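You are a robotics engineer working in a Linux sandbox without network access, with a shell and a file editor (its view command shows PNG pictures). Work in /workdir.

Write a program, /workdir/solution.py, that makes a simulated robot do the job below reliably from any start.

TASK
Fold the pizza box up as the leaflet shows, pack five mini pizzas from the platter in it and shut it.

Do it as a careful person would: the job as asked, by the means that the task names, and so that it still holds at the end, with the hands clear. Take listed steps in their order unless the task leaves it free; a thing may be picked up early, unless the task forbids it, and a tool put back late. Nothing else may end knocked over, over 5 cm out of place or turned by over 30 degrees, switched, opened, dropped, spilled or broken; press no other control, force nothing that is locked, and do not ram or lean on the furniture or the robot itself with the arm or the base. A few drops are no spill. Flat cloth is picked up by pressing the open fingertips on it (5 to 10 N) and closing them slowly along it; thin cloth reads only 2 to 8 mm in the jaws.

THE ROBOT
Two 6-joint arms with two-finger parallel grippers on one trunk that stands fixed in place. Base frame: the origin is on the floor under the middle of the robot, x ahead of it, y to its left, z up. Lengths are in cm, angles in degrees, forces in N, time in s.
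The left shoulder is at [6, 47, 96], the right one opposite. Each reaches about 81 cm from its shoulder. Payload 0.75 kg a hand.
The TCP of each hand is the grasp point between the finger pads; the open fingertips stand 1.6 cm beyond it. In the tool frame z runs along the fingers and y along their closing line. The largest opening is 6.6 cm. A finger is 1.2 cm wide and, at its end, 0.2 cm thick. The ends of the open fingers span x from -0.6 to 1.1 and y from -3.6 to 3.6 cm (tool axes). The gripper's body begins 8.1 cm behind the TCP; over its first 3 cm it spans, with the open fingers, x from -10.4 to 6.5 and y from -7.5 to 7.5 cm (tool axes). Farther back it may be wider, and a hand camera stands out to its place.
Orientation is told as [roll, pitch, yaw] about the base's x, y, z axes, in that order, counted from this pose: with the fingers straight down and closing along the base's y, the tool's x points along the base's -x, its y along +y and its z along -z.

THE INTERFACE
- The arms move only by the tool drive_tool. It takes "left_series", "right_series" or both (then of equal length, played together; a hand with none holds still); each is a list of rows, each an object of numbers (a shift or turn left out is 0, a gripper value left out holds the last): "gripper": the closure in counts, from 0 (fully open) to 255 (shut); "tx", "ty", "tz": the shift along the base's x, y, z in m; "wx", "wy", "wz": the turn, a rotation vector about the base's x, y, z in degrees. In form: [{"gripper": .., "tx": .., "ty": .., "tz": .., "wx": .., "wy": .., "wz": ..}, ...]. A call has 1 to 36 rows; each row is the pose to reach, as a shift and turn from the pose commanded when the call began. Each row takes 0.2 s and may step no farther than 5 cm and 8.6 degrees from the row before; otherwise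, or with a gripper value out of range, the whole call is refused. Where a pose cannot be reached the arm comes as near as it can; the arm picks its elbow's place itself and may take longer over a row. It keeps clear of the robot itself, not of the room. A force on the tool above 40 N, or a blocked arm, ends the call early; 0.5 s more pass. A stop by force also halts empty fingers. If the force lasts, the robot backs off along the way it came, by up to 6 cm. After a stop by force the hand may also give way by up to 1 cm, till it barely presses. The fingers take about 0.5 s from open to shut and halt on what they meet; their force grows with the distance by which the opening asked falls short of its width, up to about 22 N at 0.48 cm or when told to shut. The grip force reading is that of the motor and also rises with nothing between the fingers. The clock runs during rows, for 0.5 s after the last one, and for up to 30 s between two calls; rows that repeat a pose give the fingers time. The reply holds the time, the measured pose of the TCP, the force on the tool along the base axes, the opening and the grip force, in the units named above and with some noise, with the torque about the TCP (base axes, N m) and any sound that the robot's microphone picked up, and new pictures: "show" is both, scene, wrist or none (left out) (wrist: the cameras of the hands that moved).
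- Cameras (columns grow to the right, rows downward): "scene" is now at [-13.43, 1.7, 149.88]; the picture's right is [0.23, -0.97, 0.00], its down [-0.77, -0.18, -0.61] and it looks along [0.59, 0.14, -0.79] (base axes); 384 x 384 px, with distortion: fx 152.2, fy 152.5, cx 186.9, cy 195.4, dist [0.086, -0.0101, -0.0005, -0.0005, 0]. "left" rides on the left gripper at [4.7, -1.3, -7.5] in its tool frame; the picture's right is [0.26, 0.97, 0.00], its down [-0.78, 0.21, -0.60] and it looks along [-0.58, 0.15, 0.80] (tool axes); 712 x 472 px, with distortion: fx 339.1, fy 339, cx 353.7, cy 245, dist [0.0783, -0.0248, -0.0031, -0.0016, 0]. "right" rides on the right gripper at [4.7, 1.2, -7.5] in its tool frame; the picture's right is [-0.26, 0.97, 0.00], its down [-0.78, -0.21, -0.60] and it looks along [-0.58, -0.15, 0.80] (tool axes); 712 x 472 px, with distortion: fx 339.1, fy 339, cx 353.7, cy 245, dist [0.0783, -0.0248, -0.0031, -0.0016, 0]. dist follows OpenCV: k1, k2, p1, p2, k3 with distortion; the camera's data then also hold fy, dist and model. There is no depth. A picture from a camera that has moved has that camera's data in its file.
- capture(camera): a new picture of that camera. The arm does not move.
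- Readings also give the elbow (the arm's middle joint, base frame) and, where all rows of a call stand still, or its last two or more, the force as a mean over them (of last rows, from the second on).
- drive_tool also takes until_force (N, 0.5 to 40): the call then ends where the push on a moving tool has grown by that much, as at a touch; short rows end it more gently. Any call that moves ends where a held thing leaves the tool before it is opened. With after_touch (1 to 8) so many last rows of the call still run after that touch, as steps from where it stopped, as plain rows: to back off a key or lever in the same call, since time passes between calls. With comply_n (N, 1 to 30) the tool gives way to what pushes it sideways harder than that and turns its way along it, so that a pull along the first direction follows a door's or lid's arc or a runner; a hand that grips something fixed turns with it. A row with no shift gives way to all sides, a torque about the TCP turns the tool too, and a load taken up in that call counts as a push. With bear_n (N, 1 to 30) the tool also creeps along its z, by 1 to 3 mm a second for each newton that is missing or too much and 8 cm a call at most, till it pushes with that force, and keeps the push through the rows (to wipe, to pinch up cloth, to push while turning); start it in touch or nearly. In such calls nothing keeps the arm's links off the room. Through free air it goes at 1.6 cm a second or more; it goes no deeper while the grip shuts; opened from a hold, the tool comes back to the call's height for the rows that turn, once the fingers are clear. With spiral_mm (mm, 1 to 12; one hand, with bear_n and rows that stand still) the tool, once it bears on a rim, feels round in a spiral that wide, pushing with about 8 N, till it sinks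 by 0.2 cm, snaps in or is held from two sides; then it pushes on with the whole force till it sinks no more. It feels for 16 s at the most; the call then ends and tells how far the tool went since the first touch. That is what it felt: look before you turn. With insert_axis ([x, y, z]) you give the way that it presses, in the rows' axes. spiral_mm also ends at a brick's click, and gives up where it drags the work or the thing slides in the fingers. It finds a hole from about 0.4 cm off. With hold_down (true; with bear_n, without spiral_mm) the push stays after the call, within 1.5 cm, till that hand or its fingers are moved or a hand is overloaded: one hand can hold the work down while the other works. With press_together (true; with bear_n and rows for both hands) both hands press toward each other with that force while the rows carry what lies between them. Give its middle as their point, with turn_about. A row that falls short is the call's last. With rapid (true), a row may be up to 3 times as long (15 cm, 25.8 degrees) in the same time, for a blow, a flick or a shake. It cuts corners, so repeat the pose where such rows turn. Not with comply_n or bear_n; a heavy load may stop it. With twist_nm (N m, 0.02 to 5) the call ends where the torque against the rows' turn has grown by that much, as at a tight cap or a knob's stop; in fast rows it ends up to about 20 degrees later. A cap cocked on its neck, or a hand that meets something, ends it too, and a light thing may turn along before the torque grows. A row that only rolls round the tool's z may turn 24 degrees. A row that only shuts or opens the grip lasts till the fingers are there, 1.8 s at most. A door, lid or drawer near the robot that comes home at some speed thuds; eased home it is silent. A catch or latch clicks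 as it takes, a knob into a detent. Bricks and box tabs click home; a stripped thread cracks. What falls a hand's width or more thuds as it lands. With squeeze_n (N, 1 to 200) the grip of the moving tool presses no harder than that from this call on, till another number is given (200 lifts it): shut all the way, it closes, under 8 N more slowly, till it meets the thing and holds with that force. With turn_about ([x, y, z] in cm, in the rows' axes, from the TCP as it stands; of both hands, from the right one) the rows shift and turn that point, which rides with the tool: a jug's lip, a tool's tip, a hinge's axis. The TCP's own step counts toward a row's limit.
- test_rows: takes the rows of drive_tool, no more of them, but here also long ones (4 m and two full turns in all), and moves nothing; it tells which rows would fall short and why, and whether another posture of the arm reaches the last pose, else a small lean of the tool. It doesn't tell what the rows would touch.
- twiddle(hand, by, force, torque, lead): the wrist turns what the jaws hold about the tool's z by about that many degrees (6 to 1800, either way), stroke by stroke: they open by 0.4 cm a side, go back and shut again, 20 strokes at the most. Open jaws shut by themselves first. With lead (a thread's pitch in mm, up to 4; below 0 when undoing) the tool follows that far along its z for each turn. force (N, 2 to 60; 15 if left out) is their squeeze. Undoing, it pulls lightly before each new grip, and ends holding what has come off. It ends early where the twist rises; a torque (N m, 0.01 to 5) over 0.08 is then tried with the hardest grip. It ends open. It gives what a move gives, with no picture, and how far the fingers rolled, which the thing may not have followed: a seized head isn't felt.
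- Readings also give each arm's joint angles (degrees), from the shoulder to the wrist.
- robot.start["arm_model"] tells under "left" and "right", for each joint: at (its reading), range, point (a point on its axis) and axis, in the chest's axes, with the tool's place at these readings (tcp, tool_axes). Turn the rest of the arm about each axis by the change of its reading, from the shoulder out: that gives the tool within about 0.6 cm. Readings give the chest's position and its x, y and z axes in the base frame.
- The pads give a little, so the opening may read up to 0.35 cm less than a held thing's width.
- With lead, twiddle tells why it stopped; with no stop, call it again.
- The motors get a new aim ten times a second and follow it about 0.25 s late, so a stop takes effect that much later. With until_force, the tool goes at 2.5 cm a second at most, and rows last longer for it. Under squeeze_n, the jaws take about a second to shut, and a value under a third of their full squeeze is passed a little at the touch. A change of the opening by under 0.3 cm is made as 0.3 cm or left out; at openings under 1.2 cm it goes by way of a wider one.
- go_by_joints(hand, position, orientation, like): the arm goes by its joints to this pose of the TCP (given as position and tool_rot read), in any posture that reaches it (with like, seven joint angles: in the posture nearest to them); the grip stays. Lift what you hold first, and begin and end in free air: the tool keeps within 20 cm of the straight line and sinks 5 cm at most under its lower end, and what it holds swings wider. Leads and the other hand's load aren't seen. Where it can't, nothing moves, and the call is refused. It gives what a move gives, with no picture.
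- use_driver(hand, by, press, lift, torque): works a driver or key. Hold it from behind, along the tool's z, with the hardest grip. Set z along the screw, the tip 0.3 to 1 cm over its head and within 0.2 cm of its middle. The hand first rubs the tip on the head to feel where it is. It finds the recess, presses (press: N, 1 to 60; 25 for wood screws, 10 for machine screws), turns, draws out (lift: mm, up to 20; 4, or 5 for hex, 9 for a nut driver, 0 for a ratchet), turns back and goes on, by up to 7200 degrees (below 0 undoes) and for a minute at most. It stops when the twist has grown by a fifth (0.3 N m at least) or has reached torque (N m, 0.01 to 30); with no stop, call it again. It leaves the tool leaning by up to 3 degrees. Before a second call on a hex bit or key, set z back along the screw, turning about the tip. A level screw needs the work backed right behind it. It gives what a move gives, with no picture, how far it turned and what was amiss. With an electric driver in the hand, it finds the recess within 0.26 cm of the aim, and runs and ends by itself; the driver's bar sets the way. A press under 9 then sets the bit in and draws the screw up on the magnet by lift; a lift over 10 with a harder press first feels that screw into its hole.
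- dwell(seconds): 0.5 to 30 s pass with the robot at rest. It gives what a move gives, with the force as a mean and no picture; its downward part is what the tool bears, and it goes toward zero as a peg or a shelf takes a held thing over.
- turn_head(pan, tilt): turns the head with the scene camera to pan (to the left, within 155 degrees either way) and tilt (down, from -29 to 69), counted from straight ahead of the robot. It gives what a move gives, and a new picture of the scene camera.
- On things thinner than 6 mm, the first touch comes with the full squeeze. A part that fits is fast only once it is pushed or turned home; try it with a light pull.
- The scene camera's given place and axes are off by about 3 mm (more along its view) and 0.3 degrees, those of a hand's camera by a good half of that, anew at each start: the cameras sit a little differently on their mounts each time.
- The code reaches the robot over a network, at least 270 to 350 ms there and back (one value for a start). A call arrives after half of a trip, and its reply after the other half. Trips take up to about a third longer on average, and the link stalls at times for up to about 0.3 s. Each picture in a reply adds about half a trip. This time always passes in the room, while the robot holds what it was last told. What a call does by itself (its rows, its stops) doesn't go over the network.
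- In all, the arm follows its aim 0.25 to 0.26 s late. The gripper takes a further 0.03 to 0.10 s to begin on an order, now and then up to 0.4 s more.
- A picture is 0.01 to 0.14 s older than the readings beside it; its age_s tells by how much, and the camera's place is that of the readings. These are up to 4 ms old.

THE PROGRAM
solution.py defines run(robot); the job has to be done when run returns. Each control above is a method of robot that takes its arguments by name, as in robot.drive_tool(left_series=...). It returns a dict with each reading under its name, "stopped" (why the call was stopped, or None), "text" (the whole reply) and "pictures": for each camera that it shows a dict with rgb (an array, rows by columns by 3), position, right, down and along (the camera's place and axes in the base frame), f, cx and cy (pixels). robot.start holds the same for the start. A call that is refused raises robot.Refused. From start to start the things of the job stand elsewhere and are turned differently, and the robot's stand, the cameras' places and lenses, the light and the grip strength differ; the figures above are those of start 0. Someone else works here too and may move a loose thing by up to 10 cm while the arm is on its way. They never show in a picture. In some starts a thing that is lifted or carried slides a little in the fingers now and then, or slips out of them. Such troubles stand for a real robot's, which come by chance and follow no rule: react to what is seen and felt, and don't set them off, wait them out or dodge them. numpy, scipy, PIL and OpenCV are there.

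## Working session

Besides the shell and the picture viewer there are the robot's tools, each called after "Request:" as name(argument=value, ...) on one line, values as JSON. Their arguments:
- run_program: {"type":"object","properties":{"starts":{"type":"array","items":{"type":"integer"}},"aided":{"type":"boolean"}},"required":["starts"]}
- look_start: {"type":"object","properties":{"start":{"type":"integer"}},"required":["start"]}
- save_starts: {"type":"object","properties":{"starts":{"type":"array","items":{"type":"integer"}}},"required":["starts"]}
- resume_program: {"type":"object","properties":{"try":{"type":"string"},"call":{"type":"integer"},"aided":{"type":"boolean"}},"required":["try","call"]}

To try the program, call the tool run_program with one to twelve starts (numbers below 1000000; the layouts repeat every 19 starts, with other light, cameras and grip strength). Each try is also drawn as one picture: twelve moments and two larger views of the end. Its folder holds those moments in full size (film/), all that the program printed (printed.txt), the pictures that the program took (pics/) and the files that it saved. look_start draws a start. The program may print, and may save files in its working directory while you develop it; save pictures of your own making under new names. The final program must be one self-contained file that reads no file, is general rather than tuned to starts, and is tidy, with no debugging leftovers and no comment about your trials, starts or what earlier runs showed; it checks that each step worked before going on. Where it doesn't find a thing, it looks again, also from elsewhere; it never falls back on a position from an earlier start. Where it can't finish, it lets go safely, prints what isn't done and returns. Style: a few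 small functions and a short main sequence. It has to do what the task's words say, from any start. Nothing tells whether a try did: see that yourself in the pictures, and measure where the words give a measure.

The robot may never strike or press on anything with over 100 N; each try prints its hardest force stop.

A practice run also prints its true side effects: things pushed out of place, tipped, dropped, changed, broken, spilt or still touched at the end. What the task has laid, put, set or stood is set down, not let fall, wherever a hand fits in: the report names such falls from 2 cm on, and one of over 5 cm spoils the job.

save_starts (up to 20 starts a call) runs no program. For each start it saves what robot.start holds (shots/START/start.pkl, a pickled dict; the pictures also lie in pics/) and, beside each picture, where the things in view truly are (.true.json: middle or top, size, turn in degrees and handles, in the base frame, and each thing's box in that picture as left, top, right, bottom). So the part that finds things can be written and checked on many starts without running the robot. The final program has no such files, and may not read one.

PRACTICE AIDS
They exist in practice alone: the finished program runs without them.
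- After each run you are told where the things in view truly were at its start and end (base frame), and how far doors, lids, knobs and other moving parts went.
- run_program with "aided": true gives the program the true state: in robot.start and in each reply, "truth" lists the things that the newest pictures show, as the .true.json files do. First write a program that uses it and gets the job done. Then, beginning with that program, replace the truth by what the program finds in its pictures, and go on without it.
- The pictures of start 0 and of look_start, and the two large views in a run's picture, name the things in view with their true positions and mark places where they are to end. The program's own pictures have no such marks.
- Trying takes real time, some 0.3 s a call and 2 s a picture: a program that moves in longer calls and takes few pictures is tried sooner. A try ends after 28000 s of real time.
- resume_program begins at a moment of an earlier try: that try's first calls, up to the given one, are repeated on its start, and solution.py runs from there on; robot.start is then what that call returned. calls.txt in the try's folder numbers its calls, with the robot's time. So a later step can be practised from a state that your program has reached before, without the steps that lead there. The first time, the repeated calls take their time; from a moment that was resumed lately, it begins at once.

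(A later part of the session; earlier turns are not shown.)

View /tmp/end_0.png

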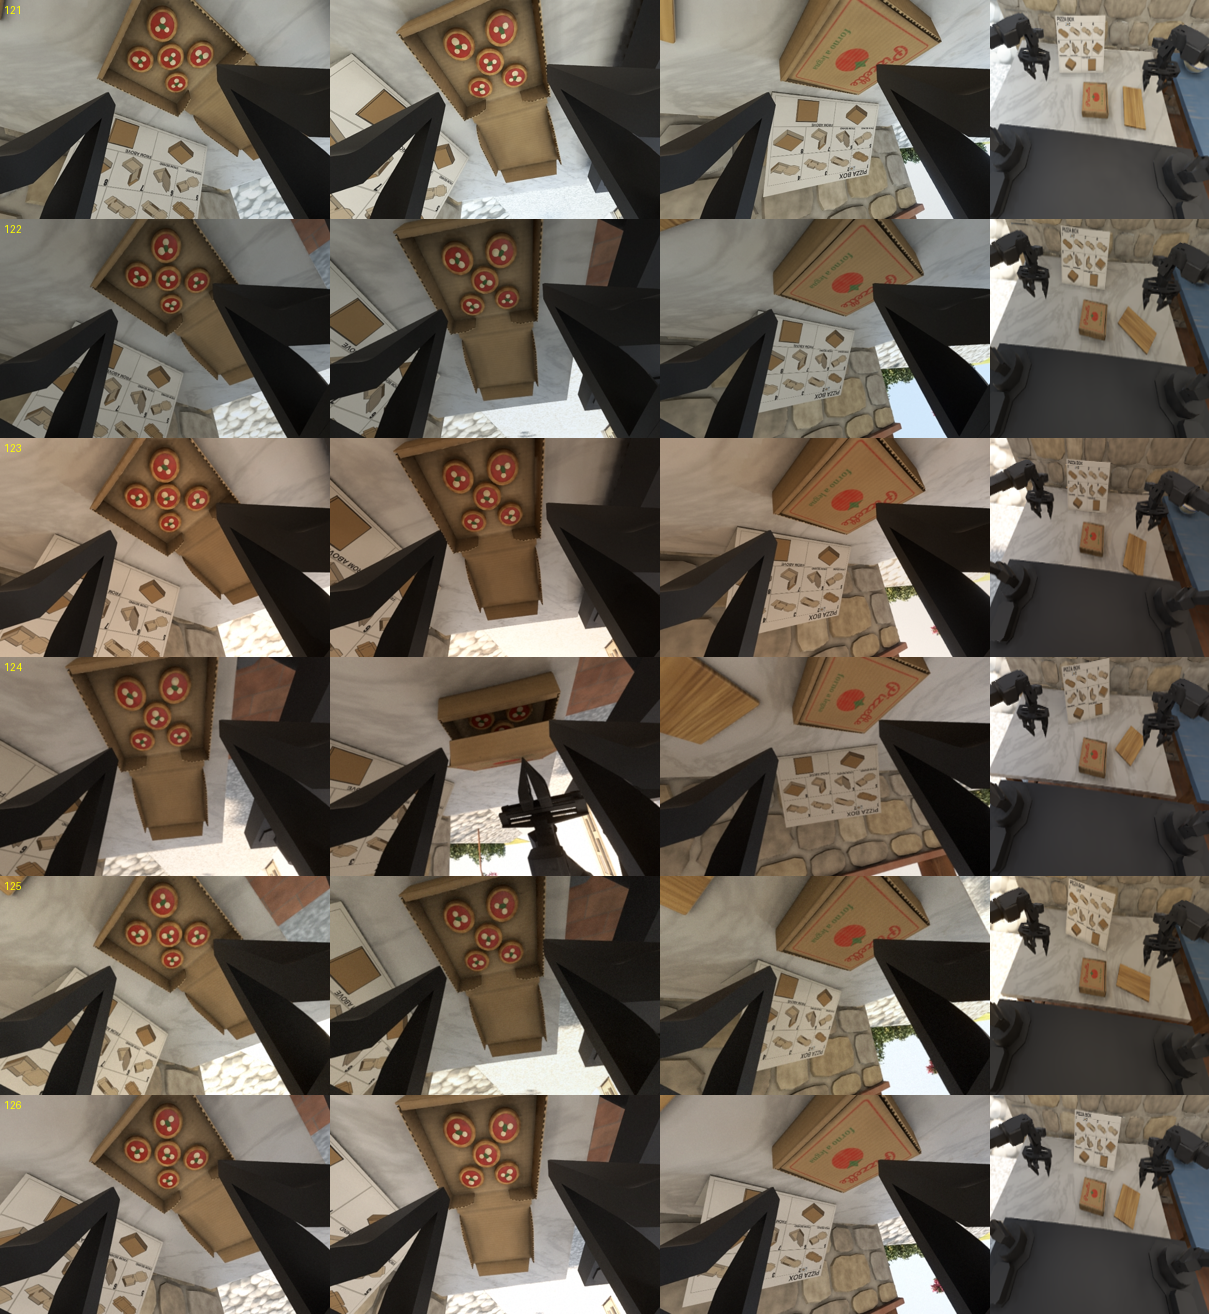

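View /tmp/end_1.png

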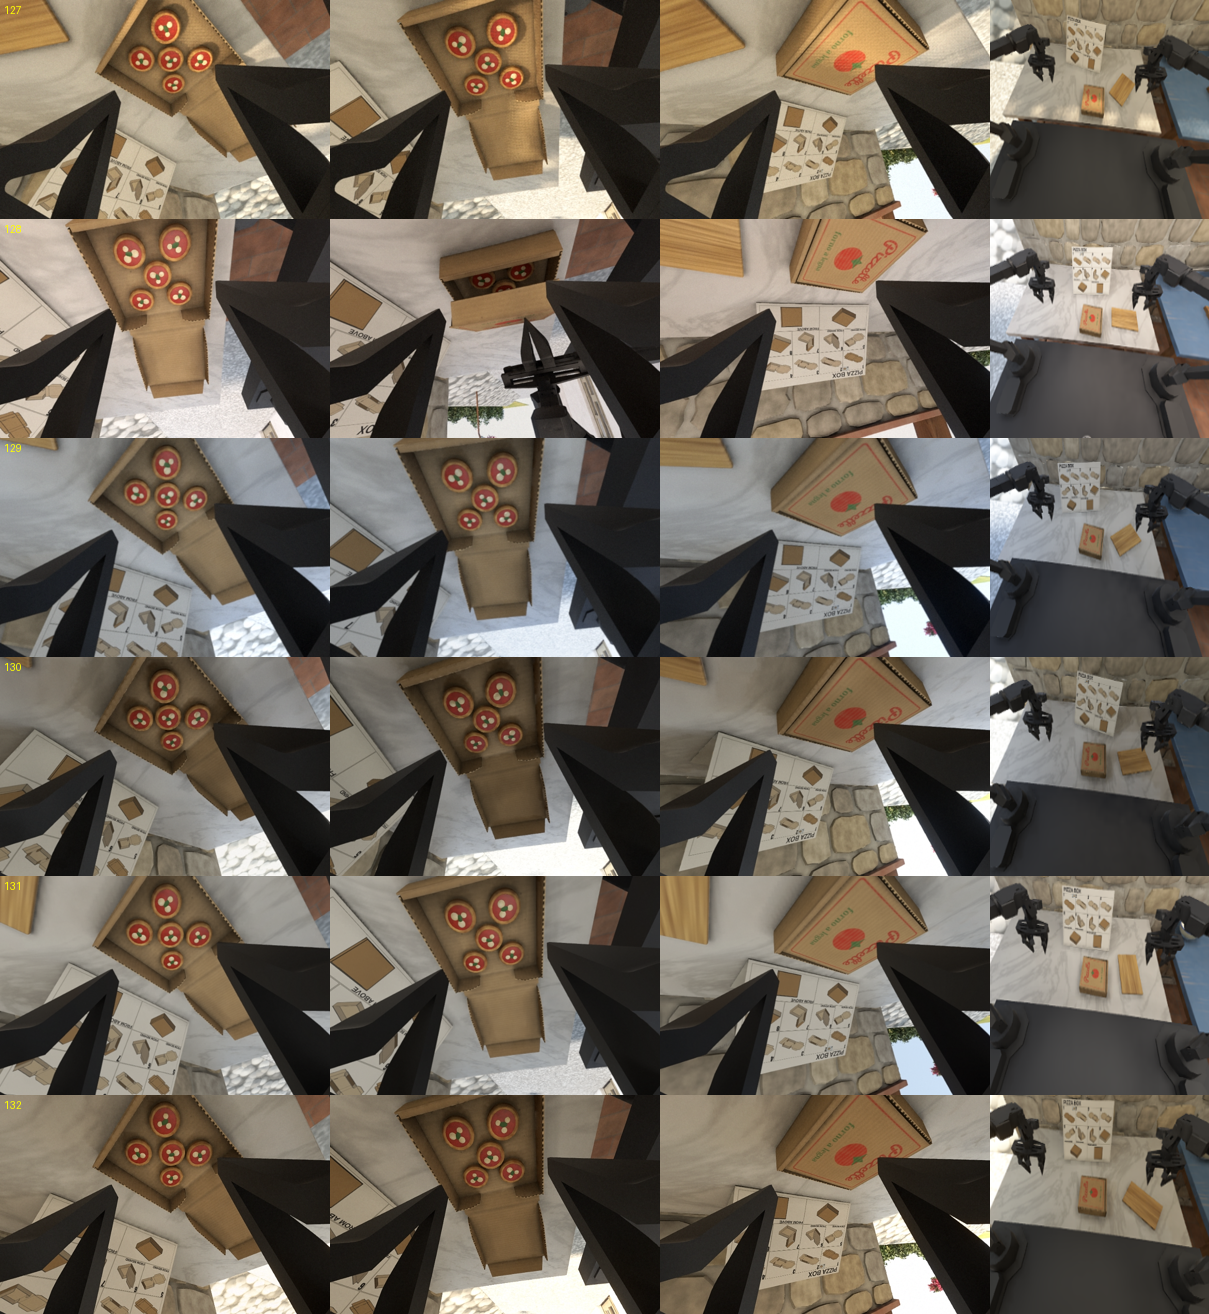

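Request:
run_program(starts=[133,134,135,136,137,138,139,7600,501607,950000,250813,733404])

```text
start 133: the program ran to its end; ended at 1756 s after 585 calls; force stops 0; side effects: none; picture: runs/077_start133/film.png
truly, at the start (base frame, cm): pizza box middle [33.7, 33.1, 74.1], turned 31.0 degrees; mini pizza middle [48.1, -9.5, 76.0], turned 75.0 degrees; pizza box inside top [33.7, 33.3, 74.3], turned 31.0 degrees; mini pizza middle [45.1, 5.5, 76.0], turned -135.0 degrees; mini pizza middle [51.1, -0.5, 76.0], turned 5.0 degrees; mini pizza middle [42.1, -3.4, 76.0], turned -65.0 degrees; mini pizza middle [57.1, -6.6, 76.0], turned 145.0 degrees; platter middle [48.1, -3.5, 74.6], turned -135.0 degrees; pizza box front wall middle [40.2, 22.3, 74.1], turned to -0.0 degrees (shut 90.0, open 0.0); pizza box wall top middle [41.6, 20.0, 74.1], turned to 0.0 degrees (shut 90.0, open 0.0); pizza box left front ear middle [30.0, 16.0, 74.1], turned to -0.0 degrees (shut 90.0, open 0.0); pizza box inner wall middle [43.0, 17.7, 74.1], turned to 0.0 degrees (shut 90.0, open 0.0); pizza box left side middle [23.4, 26.9, 74.1], turned to 0.0 degrees (shut 90.0, open 0.0); pizza box right front ear middle [50.6, 28.4, 74.1], turned to -0.0 degrees (shut 90.0, open 0.0); pizza box right side middle [44.1, 39.3, 74.1], turned to 0.0 degrees (shut 90.0, open 0.0); pizza box back wall middle [27.3, 43.9, 74.1], turned to -0.0 degrees (shut 90.0, open 0.0)
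truly, at the end (base frame, cm): pizza box middle [39.3, 25.2, 74.1], turned -1.0 degrees; mini pizza middle [43.0, 30.5, 75.1], turned -105.0 degrees; pizza box inside top [39.3, 25.4, 74.3], turned -1.0 degrees; mini pizza middle [43.1, 20.8, 75.1], turned -175.0 degrees; mini pizza middle [34.9, 21.3, 75.1], turned 38.0 degrees; pizza box left back ear middle [32.5, 35.2, 76.6], turned to 89.6 degrees (shut 90.0, open 0.0); pizza box lid middle [39.3, 25.9, 78.8], turned to 93.6 degrees (shut 90.0, open 0.0); pizza box left side middle [29.6, 25.5, 76.6], turned to 89.4 degrees (shut 90.0, open 0.0); pizza box back wall middle [39.5, 35.5, 76.6], turned to 87.5 degrees (shut 90.0, open 0.0); pizza box wall top middle [39.0, 15.4, 79.0], turned to 85.0 degrees (shut 90.0, open 0.0); pizza box right back ear middle [46.5, 34.9, 76.6], turned to 89.5 degrees (shut 90.0, open 0.0); pizza box left front ear middle [32.3, 15.6, 76.6], turned to 89.6 degrees (shut 90.0, open 0.0); pizza box lid flap middle [39.0, 16.2, 76.6], turned to 86.1 degrees (shut 90.0, open 0.0); pizza box inner wall middle [39.0, 15.8, 76.7], turned to 94.2 degrees (shut 90.0, open 0.0); pizza box right lid wing middle [48.3, 25.4, 76.9], turned to 95.5 degrees (shut 90.0, open 0.0); pizza box front wall middle [39.0, 15.1, 76.6], turned to 89.4 degrees (shut 90.0, open 0.0)
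truly, parts that move: pizza box front wall turns from 90 (shut) to 0 (open) degrees: -0 at the start, -0.1 to 98.3 on the way, 89.4 at the end; pizza box wall top turns from 90 (shut) to 0 (open) degrees: 0 at the start, 0 to 94.4 on the way, 85 at the end; pizza box left front ear turns from 90 (shut) to 0 (open) degrees: -0 at the start, -0.7 to 138 on the way, 89.6 at the end; pizza box inner wall turns from 90 (shut) to 0 (open) degrees: 0 at the start, 0 to 117.7 on the way, 94.2 at the end; pizza box left side turns from 90 (shut) to 0 (open) degrees: 0 at the start, 0 to 131 on the way, 89.4 at the end; pizza box right front ear turns from 90 (shut) to 0 (open) degrees: -0 at the start, -8 to 137.9 on the way, 89.6 at the end; pizza box right side turns from 90 (shut) to 0 (open) degrees: 0 at the start, 0 to 140.1 on the way, 89.4 at the end; pizza box back wall turns from 90 (shut) to 0 (open) degrees: -0 at the start, -0.2 to 90.5 on the way, 87.5 at the end

start 134: the program ran to its end; ended at 1726 s after 585 calls; force stops 0; side effects: none; picture: runs/077_start134/film.png
truly, at the start (base frame, cm): pizza box middle [37.2, 8.8, 74.1], turned -14.0 degrees; mini pizza middle [42.3, -36.9, 76.0], turned 53.0 degrees; pizza box inside top [37.2, 9.0, 74.3], turned -14.0 degrees; mini pizza middle [39.5, -27.9, 76.0], turned -17.0 degrees; mini pizza middle [45.8, -22.0, 76.0], turned -157.0 degrees; mini pizza middle [48.4, -31.1, 76.0], turned -87.0 degrees; mini pizza middle [54.6, -25.2, 76.0], turned 133.0 degrees; platter middle [45.5, -28.0, 74.6], turned 133.0 degrees; pizza box front wall middle [34.2, -3.4, 74.1], turned to -0.0 degrees (shut 90.0, open 0.0); pizza box wall top middle [33.5, -6.1, 74.1], turned to -0.0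 degrees (shut 90.0, open 0.0); pizza box left side middle [25.5, 11.7, 74.1], turned to 0.0 degrees (shut 90.0, open 0.0); pizza box right side middle [48.9, 5.9, 74.1], turned to 0.0 degrees (shut 90.0, open 0.0); pizza box inner wall middle [32.9, -8.7, 74.1], turned to 0.0 degrees (shut 90.0, open 0.0); pizza box left front ear middle [22.4, -0.7, 74.1], turned to -0.0 degrees (shut 90.0, open 0.0); pizza box right front ear middle [45.8, -6.5, 74.1], turned to -0.0 degrees (shut 90.0, open 0.0); pizza box back wall middle [40.2, 21.0, 74.1], turned to -0.0 degrees (shut 90.0, open 0.0)
truly, at the end (base frame, cm): pizza box middle [40.4, 2.1, 74.1], turned -3.0 degrees; pizza box inside top [40.4, 2.3, 74.3], turned -3.0 degrees; platter middle [45.5, -28.0, 74.6], turned 133.0 degrees; pizza box left back ear middle [33.9, 12.3, 76.6], turned to 89.6 degrees (shut 90.0, open 0.0); pizza box back wall middle [40.9, 12.4, 76.6], turned to 87.5 degrees (shut 90.0, open 0.0); pizza box wall top middle [39.9, -7.7, 79.0], turned to 87.8 degrees (shut 90.0, open 0.0); pizza box left front ear middle [33.2, -7.4, 76.6], turned to 89.6 degrees (shut 90.0, open 0.0); pizza box front wall middle [39.9, -8.1, 76.6], turned to 89.4 degrees (shut 90.0, open 0.0); pizza box right back ear middle [47.9, 11.6, 76.6], turned to 89.6 degrees (shut 90.0, open 0.0); pizza box inner wall middle [39.9, -7.3, 76.6], turned to 91.3 degrees (shut 90.0, open 0.0); pizza box lid flap middle [39.9, -6.9, 76.4], turned to 85.5 degrees (shut 90.0, open 0.0); pizza box lid middle [40.4, 2.8, 78.7], turned to 94.2 degrees (shut 90.0, open 0.0); pizza box left side middle [30.7, 2.6, 76.6], turned to 89.5 degrees (shut 90.0, open 0.0); pizza box right lid wing middle [49.4, 2.1, 76.8], turned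 to 95.4 degrees (shut 90.0, open 0.0); pizza box right side middle [50.1, 1.6, 76.6], turned to 89.5 degrees (shut 90.0, open 0.0)
truly, parts that move: pizza box front wall turns from 90 (shut) to 0 (open) degrees: -0 at the start, -0.1 to 100.5 on the way, 89.4 at the end; pizza box wall top turns from 90 (shut) to 0 (open) degrees: -0 at the start, -0 to 97.3 on the way, 87.8 at the end; pizza box left side turns from 90 (shut) to 0 (open) degrees: 0 at the start, 0 to 136.2 on the way, 89.5 at the end; pizza box right side turns from 90 (shut) to 0 (open) degrees: 0 at the start, 0 to 138.9 on the way, 89.5 at the end; pizza box inner wall turns from 90 (shut) to 0 (open) degrees: 0 at the start, 0 to 112.3 on the way, 91.3 at the end; pizza box left front ear turns from 90 (shut) to 0 (open) degrees: -0 at the start, -3 to 145.9 on the way, 89.6 at the end; pizza box right front ear turns from 90 (shut) to 0 (open) degrees: -0 at the start, -5.5 to 139.4 on the way, 89.6 at the end; pizza box back wall turns from 90 (shut) to 0 (open) degrees: -0 at the start, -0.1 to 90.5 on the way, 87.5 at the end
Trying again to pack all the pizzas: stopped in row 5 (right hand): the force on the tool changed by as much as was asked; the commanded pose now lies on the row's line, as far along as the tool got

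start 135: the program ran to its end; ended at 1612 s after 532 calls; force stops 0; side effects: none; picture: runs/077_start135/film.png
truly, at the start (base frame, cm): pizza box middle [36.3, 11.6, 74.1], turned -23.0 degrees; mini pizza middle [43.3, -40.2, 76.0], turned 39.0 degrees; pizza box inside top [36.4, 11.8, 74.3], turned -23.0 degrees; mini pizza middle [47.2, -31.7, 76.0], turned 109.0 degrees; mini pizza middle [41.8, -25.0, 76.0], turned -111.0 degrees; mini pizza middle [32.6, -26.9, 76.0], turned -41.0 degrees; mini pizza middle [37.9, -33.6, 76.0], turned 179.0 degrees; pizza box front wall middle [31.4, 0.1, 74.1], turned to -0.0 degrees (shut 90.0, open 0.0); pizza box wall top middle [30.3, -2.4, 74.1], turned to -0.0 degrees (shut 90.0, open 0.0); pizza box inner wall middle [29.2, -4.9, 74.1], turned to 0.0 degrees (shut 90.0, open 0.0); pizza box right front ear middle [42.4, -4.8, 74.1], turned to -0.0 degrees (shut 90.0, open 0.0); pizza box right side middle [47.4, 6.9, 74.1], turned to 0.0 degrees (shut 90.0, open 0.0); pizza box left side middle [25.2, 16.4, 74.1], turned to 0.0 degrees (shut 90.0, open 0.0); platter middle [41.2, -30.9, 74.6], turned 39.0 degrees; pizza box back wall middle [41.3, 23.2, 74.1], turned to -0.0 degrees (shut 90.0, open 0.0); pizza box right back ear middle [52.3, 18.4, 74.1], turned to 0.0 degrees (shut 90.0, open 0.0)
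truly, at the end (base frame, cm): pizza box middle [39.6, 0.7, 74.1], turned -6.0 degrees; pizza box inside top [39.7, 0.9, 74.3], turned -6.0 degrees; platter middle [41.2, -30.9, 74.6], turned 39.0 degrees; pizza box left back ear middle [33.8, 11.3, 76.6], turned to 89.5 degrees (shut 90.0, open 0.0); pizza box wall top middle [38.5, -9.1, 79.0], turned to 88.9 degrees (shut 90.0, open 0.0); pizza box front wall middle [38.5, -9.4, 76.6], turned to 89.4 degrees (shut 90.0, open 0.0); pizza box back wall middle [40.8, 10.9, 76.6], turned to 87.5 degrees (shut 90.0, open 0.0); pizza box inner wall middle [38.6, -8.7, 76.6], turned to 90.2 degrees (shut 90.0, open 0.0); pizza box lid flap middle [38.6, -8.3, 76.6], turned to 86.1 degrees (shut 90.0, open 0.0); pizza box right back ear middle [47.7, 9.7, 76.6], turned to 89.5 degrees (shut 90.0, open 0.0); pizza box left side middle [30.0, 1.8, 76.6], turned to 89.3 degrees (shut 90.0, open 0.0); pizza box lid middle [39.7, 1.4, 78.8], turned to 93.6 degrees (shut 90.0, open 0.0); pizza box right lid wing middle [48.7, 0.1, 76.9], turned to 94.4 degrees (shut 90.0, open 0.0); pizza box right side middle [49.3, -0.4, 76.6], turned to 89.3 degrees (shut 90.0, open 0.0)
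truly, parts that move: pizza box front wall turns from 90 (shut) to 0 (open) degrees: -0 at the start, -0.1 to 99 on the way, 89.4 at the end; pizza box wall top turns from 90 (shut) to 0 (open) degrees: -0 at the start, -0 to 90.6 on the way, 88.9 at the end; pizza box inner wall turns from 90 (shut) to 0 (open) degrees: 0 at the start, 0 to 117.7 on the way, 90.2 at the end; pizza box right front ear turns from 90 (shut) to 0 (open) degrees: -0 at the start, -3.7 to 141.8 on the way, 89.6 at the end; pizza box right side turns from 90 (shut) to 0 (open) degrees: 0 at the start, 0 to 136.6 on the way, 89.3 at the end; pizza box left side turns from 90 (shut) to 0 (open) degrees: 0 at the start, 0 to 136.2 on the way, 89.3 at the end; pizza box back wall turns from 90 (shut) to 0 (open) degrees: -0 at the start, -0.3 to 90.5 on the way, 87.5 at the end; pizza box right back ear turns from 90 (shut) to 0 (open) degrees: 0 at the start, -3.6 to 172 on the way, 89.5 at the end

start 136: the program ran to its end; ended at 1634 s after 555 calls; force stops 0; side effects: none; picture: runs/077_start136/film.png
truly, at the start (base frame, cm): pizza box middle [45.9, 6.6, 74.1], turned 10.0 degrees; mini pizza middle [47.8, -23.2, 76.0], turned 46.0 degrees; pizza box inside top [45.9, 6.8, 74.3], turned 10.0 degrees; mini pizza middle [42.9, -31.3, 76.0], turned -24.0 degrees; mini pizza middle [51.5, -31.9, 76.0], turned 116.0 degrees; mini pizza middle [56.3, -23.8, 76.0], turned -174.0 degrees; mini pizza middle [39.3, -22.6, 76.0], turned -94.0 degrees; pizza box left side middle [34.1, 4.5, 74.1], turned to 0.0 degrees (shut 90.0, open 0.0); platter middle [47.5, -27.4, 74.6], turned -94.0 degrees; pizza box left back ear middle [32.0, 16.9, 74.1], turned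 to 0.0 degrees (shut 90.0, open 0.0); pizza box left front ear middle [36.2, -8.0, 74.1], turned to -0.0 degrees (shut 90.0, open 0.0); pizza box back wall middle [43.8, 19.0, 74.1], turned to -0.0 degrees (shut 90.0, open 0.0); pizza box front wall middle [48.1, -5.8, 74.1], turned to -0.0 degrees (shut 90.0, open 0.0); pizza box wall top middle [48.5, -8.5, 74.1], turned to 0.0 degrees (shut 90.0, open 0.0); pizza box inner wall middle [49.0, -11.2, 74.1], turned to 0.0 degrees (shut 90.0, open 0.0); pizza box left lid wing middle [30.8, 29.3, 74.1], turned to 0.0 degrees (shut 90.0, open 0.0)
truly, at the end (base frame, cm): pizza box middle [39.9, -1.5, 74.1], turned -6.0 degrees; mini pizza middle [44.3, 3.4, 75.1], turned -79.0 degrees; pizza box inside top [39.9, -1.4, 74.3], turned -6.0 degrees; pizza box wall top middle [38.8, -11.3, 79.0], turned to 88.0 degrees (shut 90.0, open 0.0); platter middle [47.5, -27.4, 74.6], turned -94.0 degrees; pizza box left front ear middle [32.1, -10.6, 76.6], turned to 89.6 degrees (shut 90.0, open 0.0); pizza box front wall middle [38.8, -11.7, 76.6], turned to 89.4 degrees (shut 90.0, open 0.0); pizza box inner wall middle [38.9, -11.0, 76.6], turned to 91.2 degrees (shut 90.0, open 0.0); pizza box left back ear middle [34.0, 9.0, 76.6], turned to 89.6 degrees (shut 90.0, open 0.0); pizza box lid flap middle [38.9, -10.5, 76.5], turned to 85.8 degrees (shut 90.0, open 0.0); pizza box back wall middle [41.0, 8.7, 76.6], turned to 87.5 degrees (shut 90.0, open 0.0); pizza box right back ear middle [47.9, 7.5, 76.6], turned to 89.6 degrees (shut 90.0, open 0.0); pizza box lid middle [40.0, -0.8, 78.7], turned to 93.9 degrees (shut 90.0, open 0.0); pizza box left lid wing middle [30.8, -0.1, 76.8], turned to 89.4 degrees (shut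 90.0, open 0.0); pizza box left side middle [30.3, -0.5, 76.6], turned to 89.4 degrees (shut 90.0, open 0.0); pizza box right lid wing middle [48.9, -2.1, 76.8], turned to 94.7 degrees (shut 90.0, open 0.0)
truly, parts that move: pizza box left side turns from 90 (shut) to 0 (open) degrees: 0 at the start, 0 to 136.1 on the way, 89.4 at the end; pizza box left back ear turns from 90 (shut) to 0 (open) degrees: 0 at the start, -2.7 to 172 on the way, 89.6 at the end; pizza box left front ear turns from 90 (shut) to 0 (open) degrees: -0 at the start, -2.7 to 141.9 on the way, 89.6 at the end; pizza box back wall turns from 90 (shut) to 0 (open) degrees: -0 at the start, -0.1 to 90.5 on the way, 87.5 at the end; pizza box front wall turns from 90 (shut) to 0 (open) degrees: -0 at the start, -0.1 to 99.2 on the way, 89.4 at the end; pizza box wall top turns from 90 (shut) to 0 (open) degrees: 0 at the start, 0 to 95.3 on the way, 88 at the end; pizza box inner wall turns from 90 (shut) to 0 (open) degrees: 0 at the start, 0 to 115.3 on the way, 91.2 at the end; pizza box left lid wing turns from 90 (shut) to 0 (open) degrees: 0 at the start, 0 to 172 on the way, 89.4 at the end

start 137: the program ran to its end; ended at 1555 s after 523 calls; force stops 0; side effects: none; picture: runs/077_start137/film.png
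truly, at the start (base frame, cm): pizza box middle [40.0, 5.6, 74.1], turned -21.0 degrees; mini pizza middle [46.0, -36.5, 76.0], turned -125.0 degrees; pizza box inside top [40.0, 5.8, 74.3], turned -21.0 degrees; mini pizza middle [41.1, -28.5, 76.0], turned -55.0 degrees; mini pizza middle [54.5, -35.8, 76.0], turned 95.0 degrees; mini pizza middle [49.6, -27.8, 76.0], turned 165.0 degrees; mini pizza middle [37.6, -37.2, 76.0], turned 15.0 degrees; pizza box left front ear middle [24.1, -1.9, 74.1], turned to -0.0 degrees (shut 90.0, open 0.0); pizza box front wall middle [35.4, -6.1, 74.1], turned to -0.0 degrees (shut 90.0, open 0.0); pizza box wall top middle [34.4, -8.7, 74.1], turned to 0.0 degrees (shut 90.0, open 0.0); pizza box inner wall middle [33.4, -11.2, 74.1], turned to 0.0 degrees (shut 90.0, open 0.0); pizza box left side middle [28.7, 10.0, 74.1], turned to 0.0 degrees (shut 90.0, open 0.0); platter middle [45.7, -32.3, 74.6], turned 95.0 degrees; pizza box right front ear middle [46.6, -10.6, 74.1], turned to -0.0 degrees (shut 90.0, open 0.0); pizza box right side middle [51.2, 1.3, 74.1], turned to 0.0 degrees (shut 90.0, open 0.0); pizza box left back ear middle [33.3, 21.7, 74.1], turned to 0.0 degrees (shut 90.0, open 0.0)
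truly, at the end (base frame, cm): pizza box middle [40.3, -0.5, 74.1], turned 0.0 degrees; pizza box inside top [40.3, -0.3, 74.3], turned 0.0 degrees; platter middle [45.7, -32.3, 74.6], turned 95.0 degrees; pizza box wall top middle [40.2, -10.3, 79.0], turned to 86.5 degrees (shut 90.0, open 0.0); pizza box left front ear middle [33.5, -10.3, 76.6], turned to 89.6 degrees (shut 90.0, open 0.0); pizza box left back ear middle [33.4, 9.4, 76.6], turned to 89.8 degrees (shut 90.0, open 0.0); pizza box front wall middle [40.2, -10.7, 76.6], turned to 89.4 degrees (shut 90.0, open 0.0); pizza box back wall middle [40.4, 9.8, 76.6], turned to 87.6 degrees (shut 90.0, open 0.0); pizza box inner wall middle [40.3, -9.9, 76.6], turned to 92.6 degrees (shut 90.0, open 0.0); pizza box lid flap middle [40.3, -9.5, 76.4], turned to 85.7 degrees (shut 90.0, open 0.0); pizza box right back ear middle [47.4, 9.3, 76.6], turned to 89.8 degrees (shut 90.0, open 0.0); pizza box lid middle [40.3, 0.2, 78.7], turned to 94.1 degrees (shut 90.0, open 0.0); pizza box left side middle [30.7, -0.4, 76.6], turned to 89.4 degrees (shut 90.0, open 0.0); pizza box right lid wing middle [49.4, -0.1, 76.8], turned to 95.4 degrees (shut 90.0, open 0.0)
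truly, parts that move: pizza box left front ear turns from 90 (shut) to 0 (open) degrees: -0 at the start, -2.6 to 141.4 on the way, 89.6 at the end; pizza box front wall turns from 90 (shut) to 0 (open) degrees: -0 at the start, -0.1 to 99.1 on the way, 89.4 at the end; pizza box wall top turns from 90 (shut) to 0 (open) degrees: 0 at the start, 0 to 86.7 on the way, 86.5 at the end; pizza box inner wall turns from 90 (shut) to 0 (open) degrees: 0 at the start, 0 to 115.9 on the way, 92.6 at the end; pizza box left side turns from 90 (shut) to 0 (open) degrees: 0 at the start, 0 to 136.1 on the way, 89.4 at the end; pizza box right front ear turns from 90 (shut) to 0 (open) degrees: -0 at the start, -6.7 to 142.1 on the way, 89.6 at the end; pizza box right side turns from 90 (shut) to 0 (open) degrees: 0 at the start, 0 to 138.3 on the way, 89.4 at the end; pizza box left back ear turns from 90 (shut) to 0 (open) degrees: 0 at the start, -2.6 to 172 on the way, 89.8 at the end

start 138: the program ran to its end; ended at 1908 s after 634 calls; force stops 1, the hardest at 43 N; side effects: none; picture: runs/077_start138/film.png
truly, at the start (base frame, cm): pizza box middle [41.7, 12.0, 74.1], turned -5.0 degrees; mini pizza middle [52.1, -33.6, 76.0], turned 131.0 degrees; pizza box inside top [41.7, 12.2, 74.3], turned -5.0 degrees; mini pizza middle [43.7, -35.2, 76.0], turned -9.0 degrees; mini pizza middle [46.3, -26.2, 76.0], turned 61.0 degrees; mini pizza middle [38.0, -27.8, 76.0], turned -79.0 degrees; mini pizza middle [54.7, -24.6, 76.0], turned -159.0 degrees; pizza box left side middle [29.7, 13.1, 74.1], turned to 0.0 degrees (shut 90.0, open 0.0); pizza box front wall middle [40.6, -0.5, 74.1], turned to -0.0 degrees (shut 90.0, open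 0.0); pizza box left front ear middle [28.6, 0.4, 74.1], turned to -0.0 degrees (shut 90.0, open 0.0); platter middle [47.1, -30.3, 74.6], turned -79.0 degrees; pizza box wall top middle [40.4, -3.3, 74.1], turned to 0.0 degrees (shut 90.0, open 0.0); pizza box inner wall middle [40.1, -5.9, 74.1], turned to 0.0 degrees (shut 90.0, open 0.0); pizza box back wall middle [42.8, 24.5, 74.1], turned to -0.0 degrees (shut 90.0, open 0.0); pizza box left back ear middle [30.8, 25.5, 74.1], turned to 0.0 degrees (shut 90.0, open 0.0); pizza box right side middle [53.7, 10.9, 74.1], turned to 0.0 degrees (shut 90.0, open 0.0)
truly, at the end (base frame, cm): pizza box middle [40.4, -1.4, 74.1], turned -3.0 degrees; pizza box inside top [40.4, -1.2, 74.3], turned -3.0 degrees; platter middle [47.1, -30.3, 74.6], turned -79.0 degrees; pizza box wall top middle [39.9, -11.2, 79.0], turned to 88.6 degrees (shut 90.0, open 0.0); pizza box left front ear middle [33.1, -10.8, 76.6], turned to 89.6 degrees (shut 90.0, open 0.0); pizza box left back ear middle [34.0, 8.8, 76.6], turned to 89.6 degrees (shut 90.0, open 0.0); pizza box front wall middle [39.9, -11.5, 76.6], turned to 89.4 degrees (shut 90.0, open 0.0); pizza box inner wall middle [39.9, -10.8, 76.6], turned to 90.6 degrees (shut 90.0, open 0.0); pizza box lid flap middle [39.9, -10.4, 76.5], turned to 85.9 degrees (shut 90.0, open 0.0); pizza box back wall middle [41.0, 8.9, 76.6], turned to 87.5 degrees (shut 90.0, open 0.0); pizza box right back ear middle [48.0, 8.1, 76.6], turned to 89.6 degrees (shut 90.0, open 0.0); pizza box lid middle [40.5, -0.7, 78.7], turned to 93.8 degrees (shut 90.0, open 0.0); pizza box left side middle [30.8, -0.8, 76.6], turned to 89.4 degrees (shut 90.0, open 0.0); pizza box right lid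 wing middle [49.4, -1.5, 76.8], turned to 96.2 degrees (shut 90.0, open 0.0); pizza box right side middle [50.1, -1.9, 76.6], turned to 89.4 degrees (shut 90.0, open 0.0)
truly, parts that move: pizza box left side turns from 90 (shut) to 0 (open) degrees: 0 at the start, 0 to 136.6 on the way, 89.4 at the end; pizza box front wall turns from 90 (shut) to 0 (open) degrees: -0 at the start, -0.1 to 98.4 on the way, 89.4 at the end; pizza box left front ear turns from 90 (shut) to 0 (open) degrees: -0 at the start, -3.5 to 146.4 on the way, 89.6 at the end; pizza box wall top turns from 90 (shut) to 0 (open) degrees: 0 at the start, 0 to 96.7 on the way, 88.6 at the end; pizza box inner wall turns from 90 (shut) to 0 (open) degrees: 0 at the start, -0.1 to 111.7 on the way, 90.6 at the end; pizza box back wall turns from 90 (shut) to 0 (open) degrees: -0 at the start, -0.1 to 90.5 on the way, 87.5 at the end; pizza box left back ear turns from 90 (shut) to 0 (open) degrees: 0 at the start, -3.5 to 172 on the way, 89.6 at the end; pizza box right side turns from 90 (shut) to 0 (open) degrees: 0 at the start, 0 to 137.7 on the way, 89.4 at the end
Trying again to lift the edge of the wing-: stopped in row 8 (left hand): the force on the tool passed its limit at 43 N (the readings are from after the stop); the commanded pose is now the measured one

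start 139: the program ran to its end; ended at 1504 s after 491 calls; force stops 0; side effects: none; picture: runs/077_start139/film.png
truly, at the start (base frame, cm): pizza box middle [46.6, 15.2, 74.1], turned -12.0 degrees; mini pizza middle [50.6, -31.6, 76.0], turned -154.0 degrees; pizza box inside top [46.7, 15.4, 74.3], turned -12.0 degrees; mini pizza middle [50.1, -22.2, 76.0], turned -84.0 degrees; mini pizza middle [58.3, -35.1, 76.0], turned 66.0 degrees; mini pizza middle [42.8, -28.1, 76.0], turned -14.0 degrees; mini pizza middle [57.9, -25.7, 76.0], turned 136.0 degrees; pizza box left front ear middle [32.1, 5.3, 74.1], turned to -0.0 degrees (shut 90.0, open 0.0); pizza box front wall middle [44.0, 2.9, 74.1], turned to -0.0 degrees (shut 90.0, open 0.0); pizza box wall top middle [43.4, 0.2, 74.1], turned to -0.0 degrees (shut 90.0, open 0.0); pizza box left side middle [34.8, 17.7, 74.1], turned to 0.0 degrees (shut 90.0, open 0.0); pizza box inner wall middle [42.8, -2.4, 74.1], turned to 0.0 degrees (shut 90.0, open 0.0); platter middle [52.3, -27.8, 74.6], turned 66.0 degrees; pizza box right front ear middle [55.7, 0.2, 74.1], turned to -0.0 degrees (shut 90.0, open 0.0); pizza box left back ear middle [37.5, 30.0, 74.1], turned to 0.0 degrees (shut 90.0, open 0.0); pizza box right side middle [58.4, 12.6, 74.1], turned to 0.0 degrees (shut 90.0, open 0.0)
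truly, at the end (base frame, cm): pizza box middle [39.2, 0.7, 74.1], turned -3.0 degrees; pizza box inside top [39.2, 0.9, 74.3], turned -3.0 degrees; pizza box left back ear middle [32.7, 10.9, 76.6], turned to 89.6 degrees (shut 90.0, open 0.0); pizza box wall top middle [38.7, -9.1, 79.0], turned to 87.4 degrees (shut 90.0, open 0.0); pizza box back wall middle [39.7, 11.0, 76.6], turned to 87.5 degrees (shut 90.0, open 0.0); pizza box left front ear middle [32.0, -8.8, 76.6], turned to 89.6 degrees (shut 90.0, open 0.0); pizza box front wall middle [38.7, -9.5, 76.6], turned to 89.4 degrees (shut 90.0, open 0.0); platter middle [52.3, -27.8, 74.6], turned 66.0 degrees; pizza box inner wall middle [38.7, -8.7, 76.6], turned to 91.8 degrees (shut 90.0, open 0.0); pizza box lid flap middle [38.8, -8.3, 76.7], turned to 86.5 degrees (shut 90.0, open 0.0); pizza box right back ear middle [46.7, 10.2, 76.6], turned to 89.6 degrees (shut 90.0, open 0.0); pizza box left lid wing middle [30.0, 1.6, 76.9], turned to 89.9 degrees (shut 90.0, open 0.0); pizza box lid middle [39.2, 1.4, 78.8], turned to 93.2 degrees (shut 90.0, open 0.0); pizza box left side middle [29.5, 1.2, 76.6], turned to 89.3 degrees (shut 90.0, open 0.0); pizza box right lid wing middle [48.2, 0.7, 76.9], turned to 96.2 degrees (shut 90.0, open 0.0); pizza box right side middle [48.9, 0.2, 76.6], turned to 89.3 degrees (shut 90.0, open 0.0)
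truly, parts that move: pizza box left front ear turns from 90 (shut) to 0 (open) degrees: -0 at the start, -0.1 to 141.7 on the way, 89.6 at the end; pizza box front wall turns from 90 (shut) to 0 (open) degrees: -0 at the start, -0.1 to 99.9 on the way, 89.4 at the end; pizza box wall top turns from 90 (shut) to 0 (open) degrees: -0 at the start, -0 to 87.5 on the way, 87.4 at the end; pizza box left side turns from 90 (shut) to 0 (open) degrees: 0 at the start, 0 to 130.5 on the way, 89.3 at the end; pizza box inner wall turns from 90 (shut) to 0 (open) degrees: 0 at the start, 0 to 114 on the way, 91.8 at the end; pizza box right front ear turns from 90 (shut) to 0 (open) degrees: -0 at the start, -6.1 to 140.2 on the way, 89.6 at the end; pizza box left back ear turns from 90 (shut) to 0 (open) degrees: 0 at the start, 0 to 172 on the way, 89.6 at the end; pizza box right side turns from 90 (shut) to 0 (open) degrees: 0 at the start, 0 to 139.1 on the way, 89.3 at the end

start 7600: the program ran to its end; ended at 1760 s after 599 calls; force stops 2, the hardest at 49 N; side effects: none; picture: runs/077_start7600/film.png
truly, at the start (base frame, cm): pizza box middle [33.7, 33.1, 74.1], turned 31.0 degrees; mini pizza middle [48.1, -9.5, 76.0], turned 75.0 degrees; pizza box inside top [33.7, 33.3, 74.3], turned 31.0 degrees; mini pizza middle [45.1, 5.5, 76.0], turned -135.0 degrees; mini pizza middle [51.1, -0.5, 76.0], turned 5.0 degrees; mini pizza middle [42.1, -3.4, 76.0], turned -65.0 degrees; mini pizza middle [57.1, -6.6, 76.0], turned 145.0 degrees; pizza box front wall middle [40.2, 22.3, 74.1], turned to -0.0 degrees (shut 90.0, open 0.0); pizza box wall top middle [41.6, 20.0, 74.1], turned to 0.0 degrees (shut 90.0, open 0.0); pizza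 box left front ear middle [30.0, 16.0, 74.1], turned to -0.0 degrees (shut 90.0, open 0.0); pizza box inner wall middle [43.0, 17.7, 74.1], turned to 0.0 degrees (shut 90.0, open 0.0); pizza box left side middle [23.4, 26.9, 74.1], turned to 0.0 degrees (shut 90.0, open 0.0); pizza box right front ear middle [50.6, 28.4, 74.1], turned to -0.0 degrees (shut 90.0, open 0.0); platter middle [48.1, -3.5, 74.6], turned -135.0 degrees; pizza box right side middle [44.1, 39.3, 74.1], turned to 0.0 degrees (shut 90.0, open 0.0); pizza box back wall middle [27.3, 43.9, 74.1], turned to -0.0 degrees (shut 90.0, open 0.0)
truly, at the end (base frame, cm): pizza box middle [39.9, 25.3, 74.1], turned -2.0 degrees; mini pizza middle [44.0, 30.2, 75.1], turned -110.0 degrees; pizza box inside top [39.9, 25.4, 74.3], turned -2.0 degrees; mini pizza middle [43.6, 21.0, 75.1], turned -176.0 degrees; mini pizza middle [35.6, 21.4, 75.1], turned 38.0 degrees; pizza box left back ear middle [33.2, 35.3, 76.6], turned to 89.7 degrees (shut 90.0, open 0.0); pizza box lid middle [39.9, 26.0, 78.7], turned to 94.0 degrees (shut 90.0, open 0.0); pizza box left side middle [30.2, 25.6, 76.6], turned to 89.4 degrees (shut 90.0, open 0.0); pizza box back wall middle [40.2, 35.5, 76.6], turned to 87.5 degrees (shut 90.0, open 0.0); pizza box wall top middle [39.5, 15.4, 79.0], turned to 85.1 degrees (shut 90.0, open 0.0); pizza box left front ear middle [32.8, 15.7, 76.6], turned to 89.6 degrees (shut 90.0, open 0.0); pizza box right back ear middle [47.2, 34.9, 76.6], turned to 89.6 degrees (shut 90.0, open 0.0); pizza box lid flap middle [39.6, 16.2, 76.5], turned to 85.7 degrees (shut 90.0, open 0.0); pizza box inner wall middle [39.6, 15.8, 76.6], turned to 94.1 degrees (shut 90.0, open 0.0);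 pizza box front wall middle [39.5, 15.1, 76.6], turned to 89.4 degrees (shut 90.0, open 0.0); pizza box right lid wing middle [48.9, 25.4, 76.8], turned to 94.8 degrees (shut 90.0, open 0.0)
truly, parts that move: pizza box front wall turns from 90 (shut) to 0 (open) degrees: -0 at the start, -0.1 to 99.3 on the way, 89.4 at the end; pizza box wall top turns from 90 (shut) to 0 (open) degrees: 0 at the start, 0 to 85.4 on the way, 85.1 at the end; pizza box left front ear turns from 90 (shut) to 0 (open) degrees: -0 at the start, -0.2 to 140.8 on the way, 89.6 at the end; pizza box inner wall turns from 90 (shut) to 0 (open) degrees: 0 at the start, 0 to 118.8 on the way, 94.1 at the end; pizza box left side turns from 90 (shut) to 0 (open) degrees: 0 at the start, 0 to 134.1 on the way, 89.4 at the end; pizza box right front ear turns from 90 (shut) to 0 (open) degrees: -0 at the start, -1.2 to 140.2 on the way, 89.6 at the end; pizza box right side turns from 90 (shut) to 0 (open) degrees: 0 at the start, 0 to 134.8 on the way, 89.4 at the end; pizza box back wall turns from 90 (shut) to 0 (open) degrees: -0 at the start, -0.1 to 90.5 on the way, 87.5 at the end
Trying again to lift the edge of the side+: stopped in row 18 (left hand): the force on the tool passed its limit at 40 N (the readings are from after the stop); the commanded pose is now the measured one
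Trying again to fold the wing-: stopped in row 24 (left hand): the force on the tool passed its limit at 49 N (the readings are from after the stop); the commanded pose is now the measured one

start 501607: the program ran to its end; ended at 2553 s after 895 calls; force stops 0; side effects: none; picture: runs/077_start501607/film.png
truly, at the start (base frame, cm): pizza box middle [30.2, 18.2, 74.1], turned -175.0 degrees; mini pizza middle [36.9, -29.5, 76.0], turned -63.0 degrees; pizza box inside top [30.2, 18.0, 74.3], turned -175.0 degrees; mini pizza middle [32.2, -37.6, 76.0], turned 7.0 degrees; mini pizza middle [45.5, -29.9, 76.0], turned 157.0 degrees; mini pizza middle [49.2, -38.6, 76.0], turned 87.0 degrees; mini pizza middle [40.7, -38.1, 76.0], turned -133.0 degrees; pizza box lid middle [32.2, -6.4, 74.1], turned to 0.0 degrees (shut 90.0, open 0.0); pizza box back wall middle [31.2, 5.6, 74.1], turned to -0.0 degrees (shut 90.0, open 0.0); platter middle [40.9, -33.9, 74.6], turned 87.0 degrees; pizza box right lid wing middle [21.2, -7.6, 74.1], turned to 0.0 degrees (shut 90.0, open 0.0); pizza box left lid wing middle [43.3, -5.8, 74.1], turned to 0.0 degrees (shut 90.0, open 0.0); pizza box left back ear middle [43.2, 6.7, 74.1], turned to 0.0 degrees (shut 90.0, open 0.0); pizza box lid flap middle [33.1, -17.9, 74.1], turned to 0.0 degrees (shut 90.0, open 0.0); pizza box right side middle [18.1, 17.2, 74.1], turned to 0.0 degrees (shut 90.0, open 0.0); pizza box left side middle [42.2, 19.2, 74.1], turned to 0.0 degrees (shut 90.0, open 0.0)
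truly, at the end (base frame, cm): pizza box middle [41.4, -2.0, 74.1], turned 0.0 degrees; pizza box inside top [41.4, -1.8, 74.3], turned 0.0 degrees; platter middle [40.9, -33.9, 74.6], turned 87.0 degrees; pizza box wall top middle [41.4, -11.8, 79.0], turned to 82.0 degrees (shut 90.0, open 0.0); pizza box front wall middle [41.4, -12.1, 76.6], turned to 89.5 degrees (shut 90.0, open 0.0); pizza box inner wall middle [41.4, -11.4, 76.7], turned to 97.1 degrees (shut 90.0, open 0.0); pizza box lid flap middle [41.4, -11.0, 76.5], turned to 86.0 degrees (shut 90.0, open 0.0); pizza box left back ear middle [34.3, 7.8, 76.6], turned to 89.4 degrees (shut 90.0, open 0.0); pizza box back wall middle [41.3, 8.3, 76.6], turned to 87.5 degrees (shut 90.0, open 0.0); pizza box right back ear middle [48.3, 7.9, 76.6], turned to 89.7 degrees (shut 90.0, open 0.0); pizza box left side middle [31.7, -2.0, 76.6], turned to 89.6 degrees (shut 90.0, open 0.0); pizza box left lid wing middle [32.1, -1.6, 76.8], turned to 89.5 degrees (shut 90.0, open 0.0); pizza box lid middle [41.4, -1.2, 78.7], turned to 93.8 degrees (shut 90.0, open 0.0); pizza box right lid wing middle [50.4, -1.5, 76.8], turned to 95.8 degrees (shut 90.0, open 0.0); pizza box right side middle [51.0, -1.9, 76.6], turned to 89.4 degrees (shut 90.0, open 0.0)
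truly, parts that move: pizza box lid turns from 90 (shut) to 0 (open) degrees: 0 at the start, -1.7 to 93.8 on the way, 93.8 at the end; pizza box back wall turns from 90 (shut) to 0 (open) degrees: -0 at the start, -0.4 to 90.5 on the way, 87.5 at the end; pizza box right lid wing turns from 90 (shut) to 0 (open) degrees: 0 at the start, 0 to 172 on the way, 95.8 at the end; pizza box left lid wing turns from 90 (shut) to 0 (open) degrees: 0 at the start, 0 to 172 on the way, 89.5 at the end; pizza box left back ear turns from 90 (shut) to 0 (open) degrees: 0 at the start, -3.2 to 172 on the way, 89.4 at the end; pizza box lid flap turns from 90 (shut) to 0 (open) degrees: 0 at the start, 0 to 105.8 on the way, 86 at the end; pizza box right side turns from 90 (shut) to 0 (open) degrees: 0 at the start, 0 to 134.4 on the way, 89.4 at the end; pizza box left side turns from 90 (shut) to 0 (open) degrees: 0 at the start, 0 to 136.3 on the way, 89.6 at the end
Trying again to turn the blank round: it found no way there; nothing moved
Trying again to turn the blank round: the box is not where it was
Trying again to turn the blank round: the box is not where it was
Trying again to turn the blank round: the box is not where it was
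Trying again to turn the blank round: the box is not where it was
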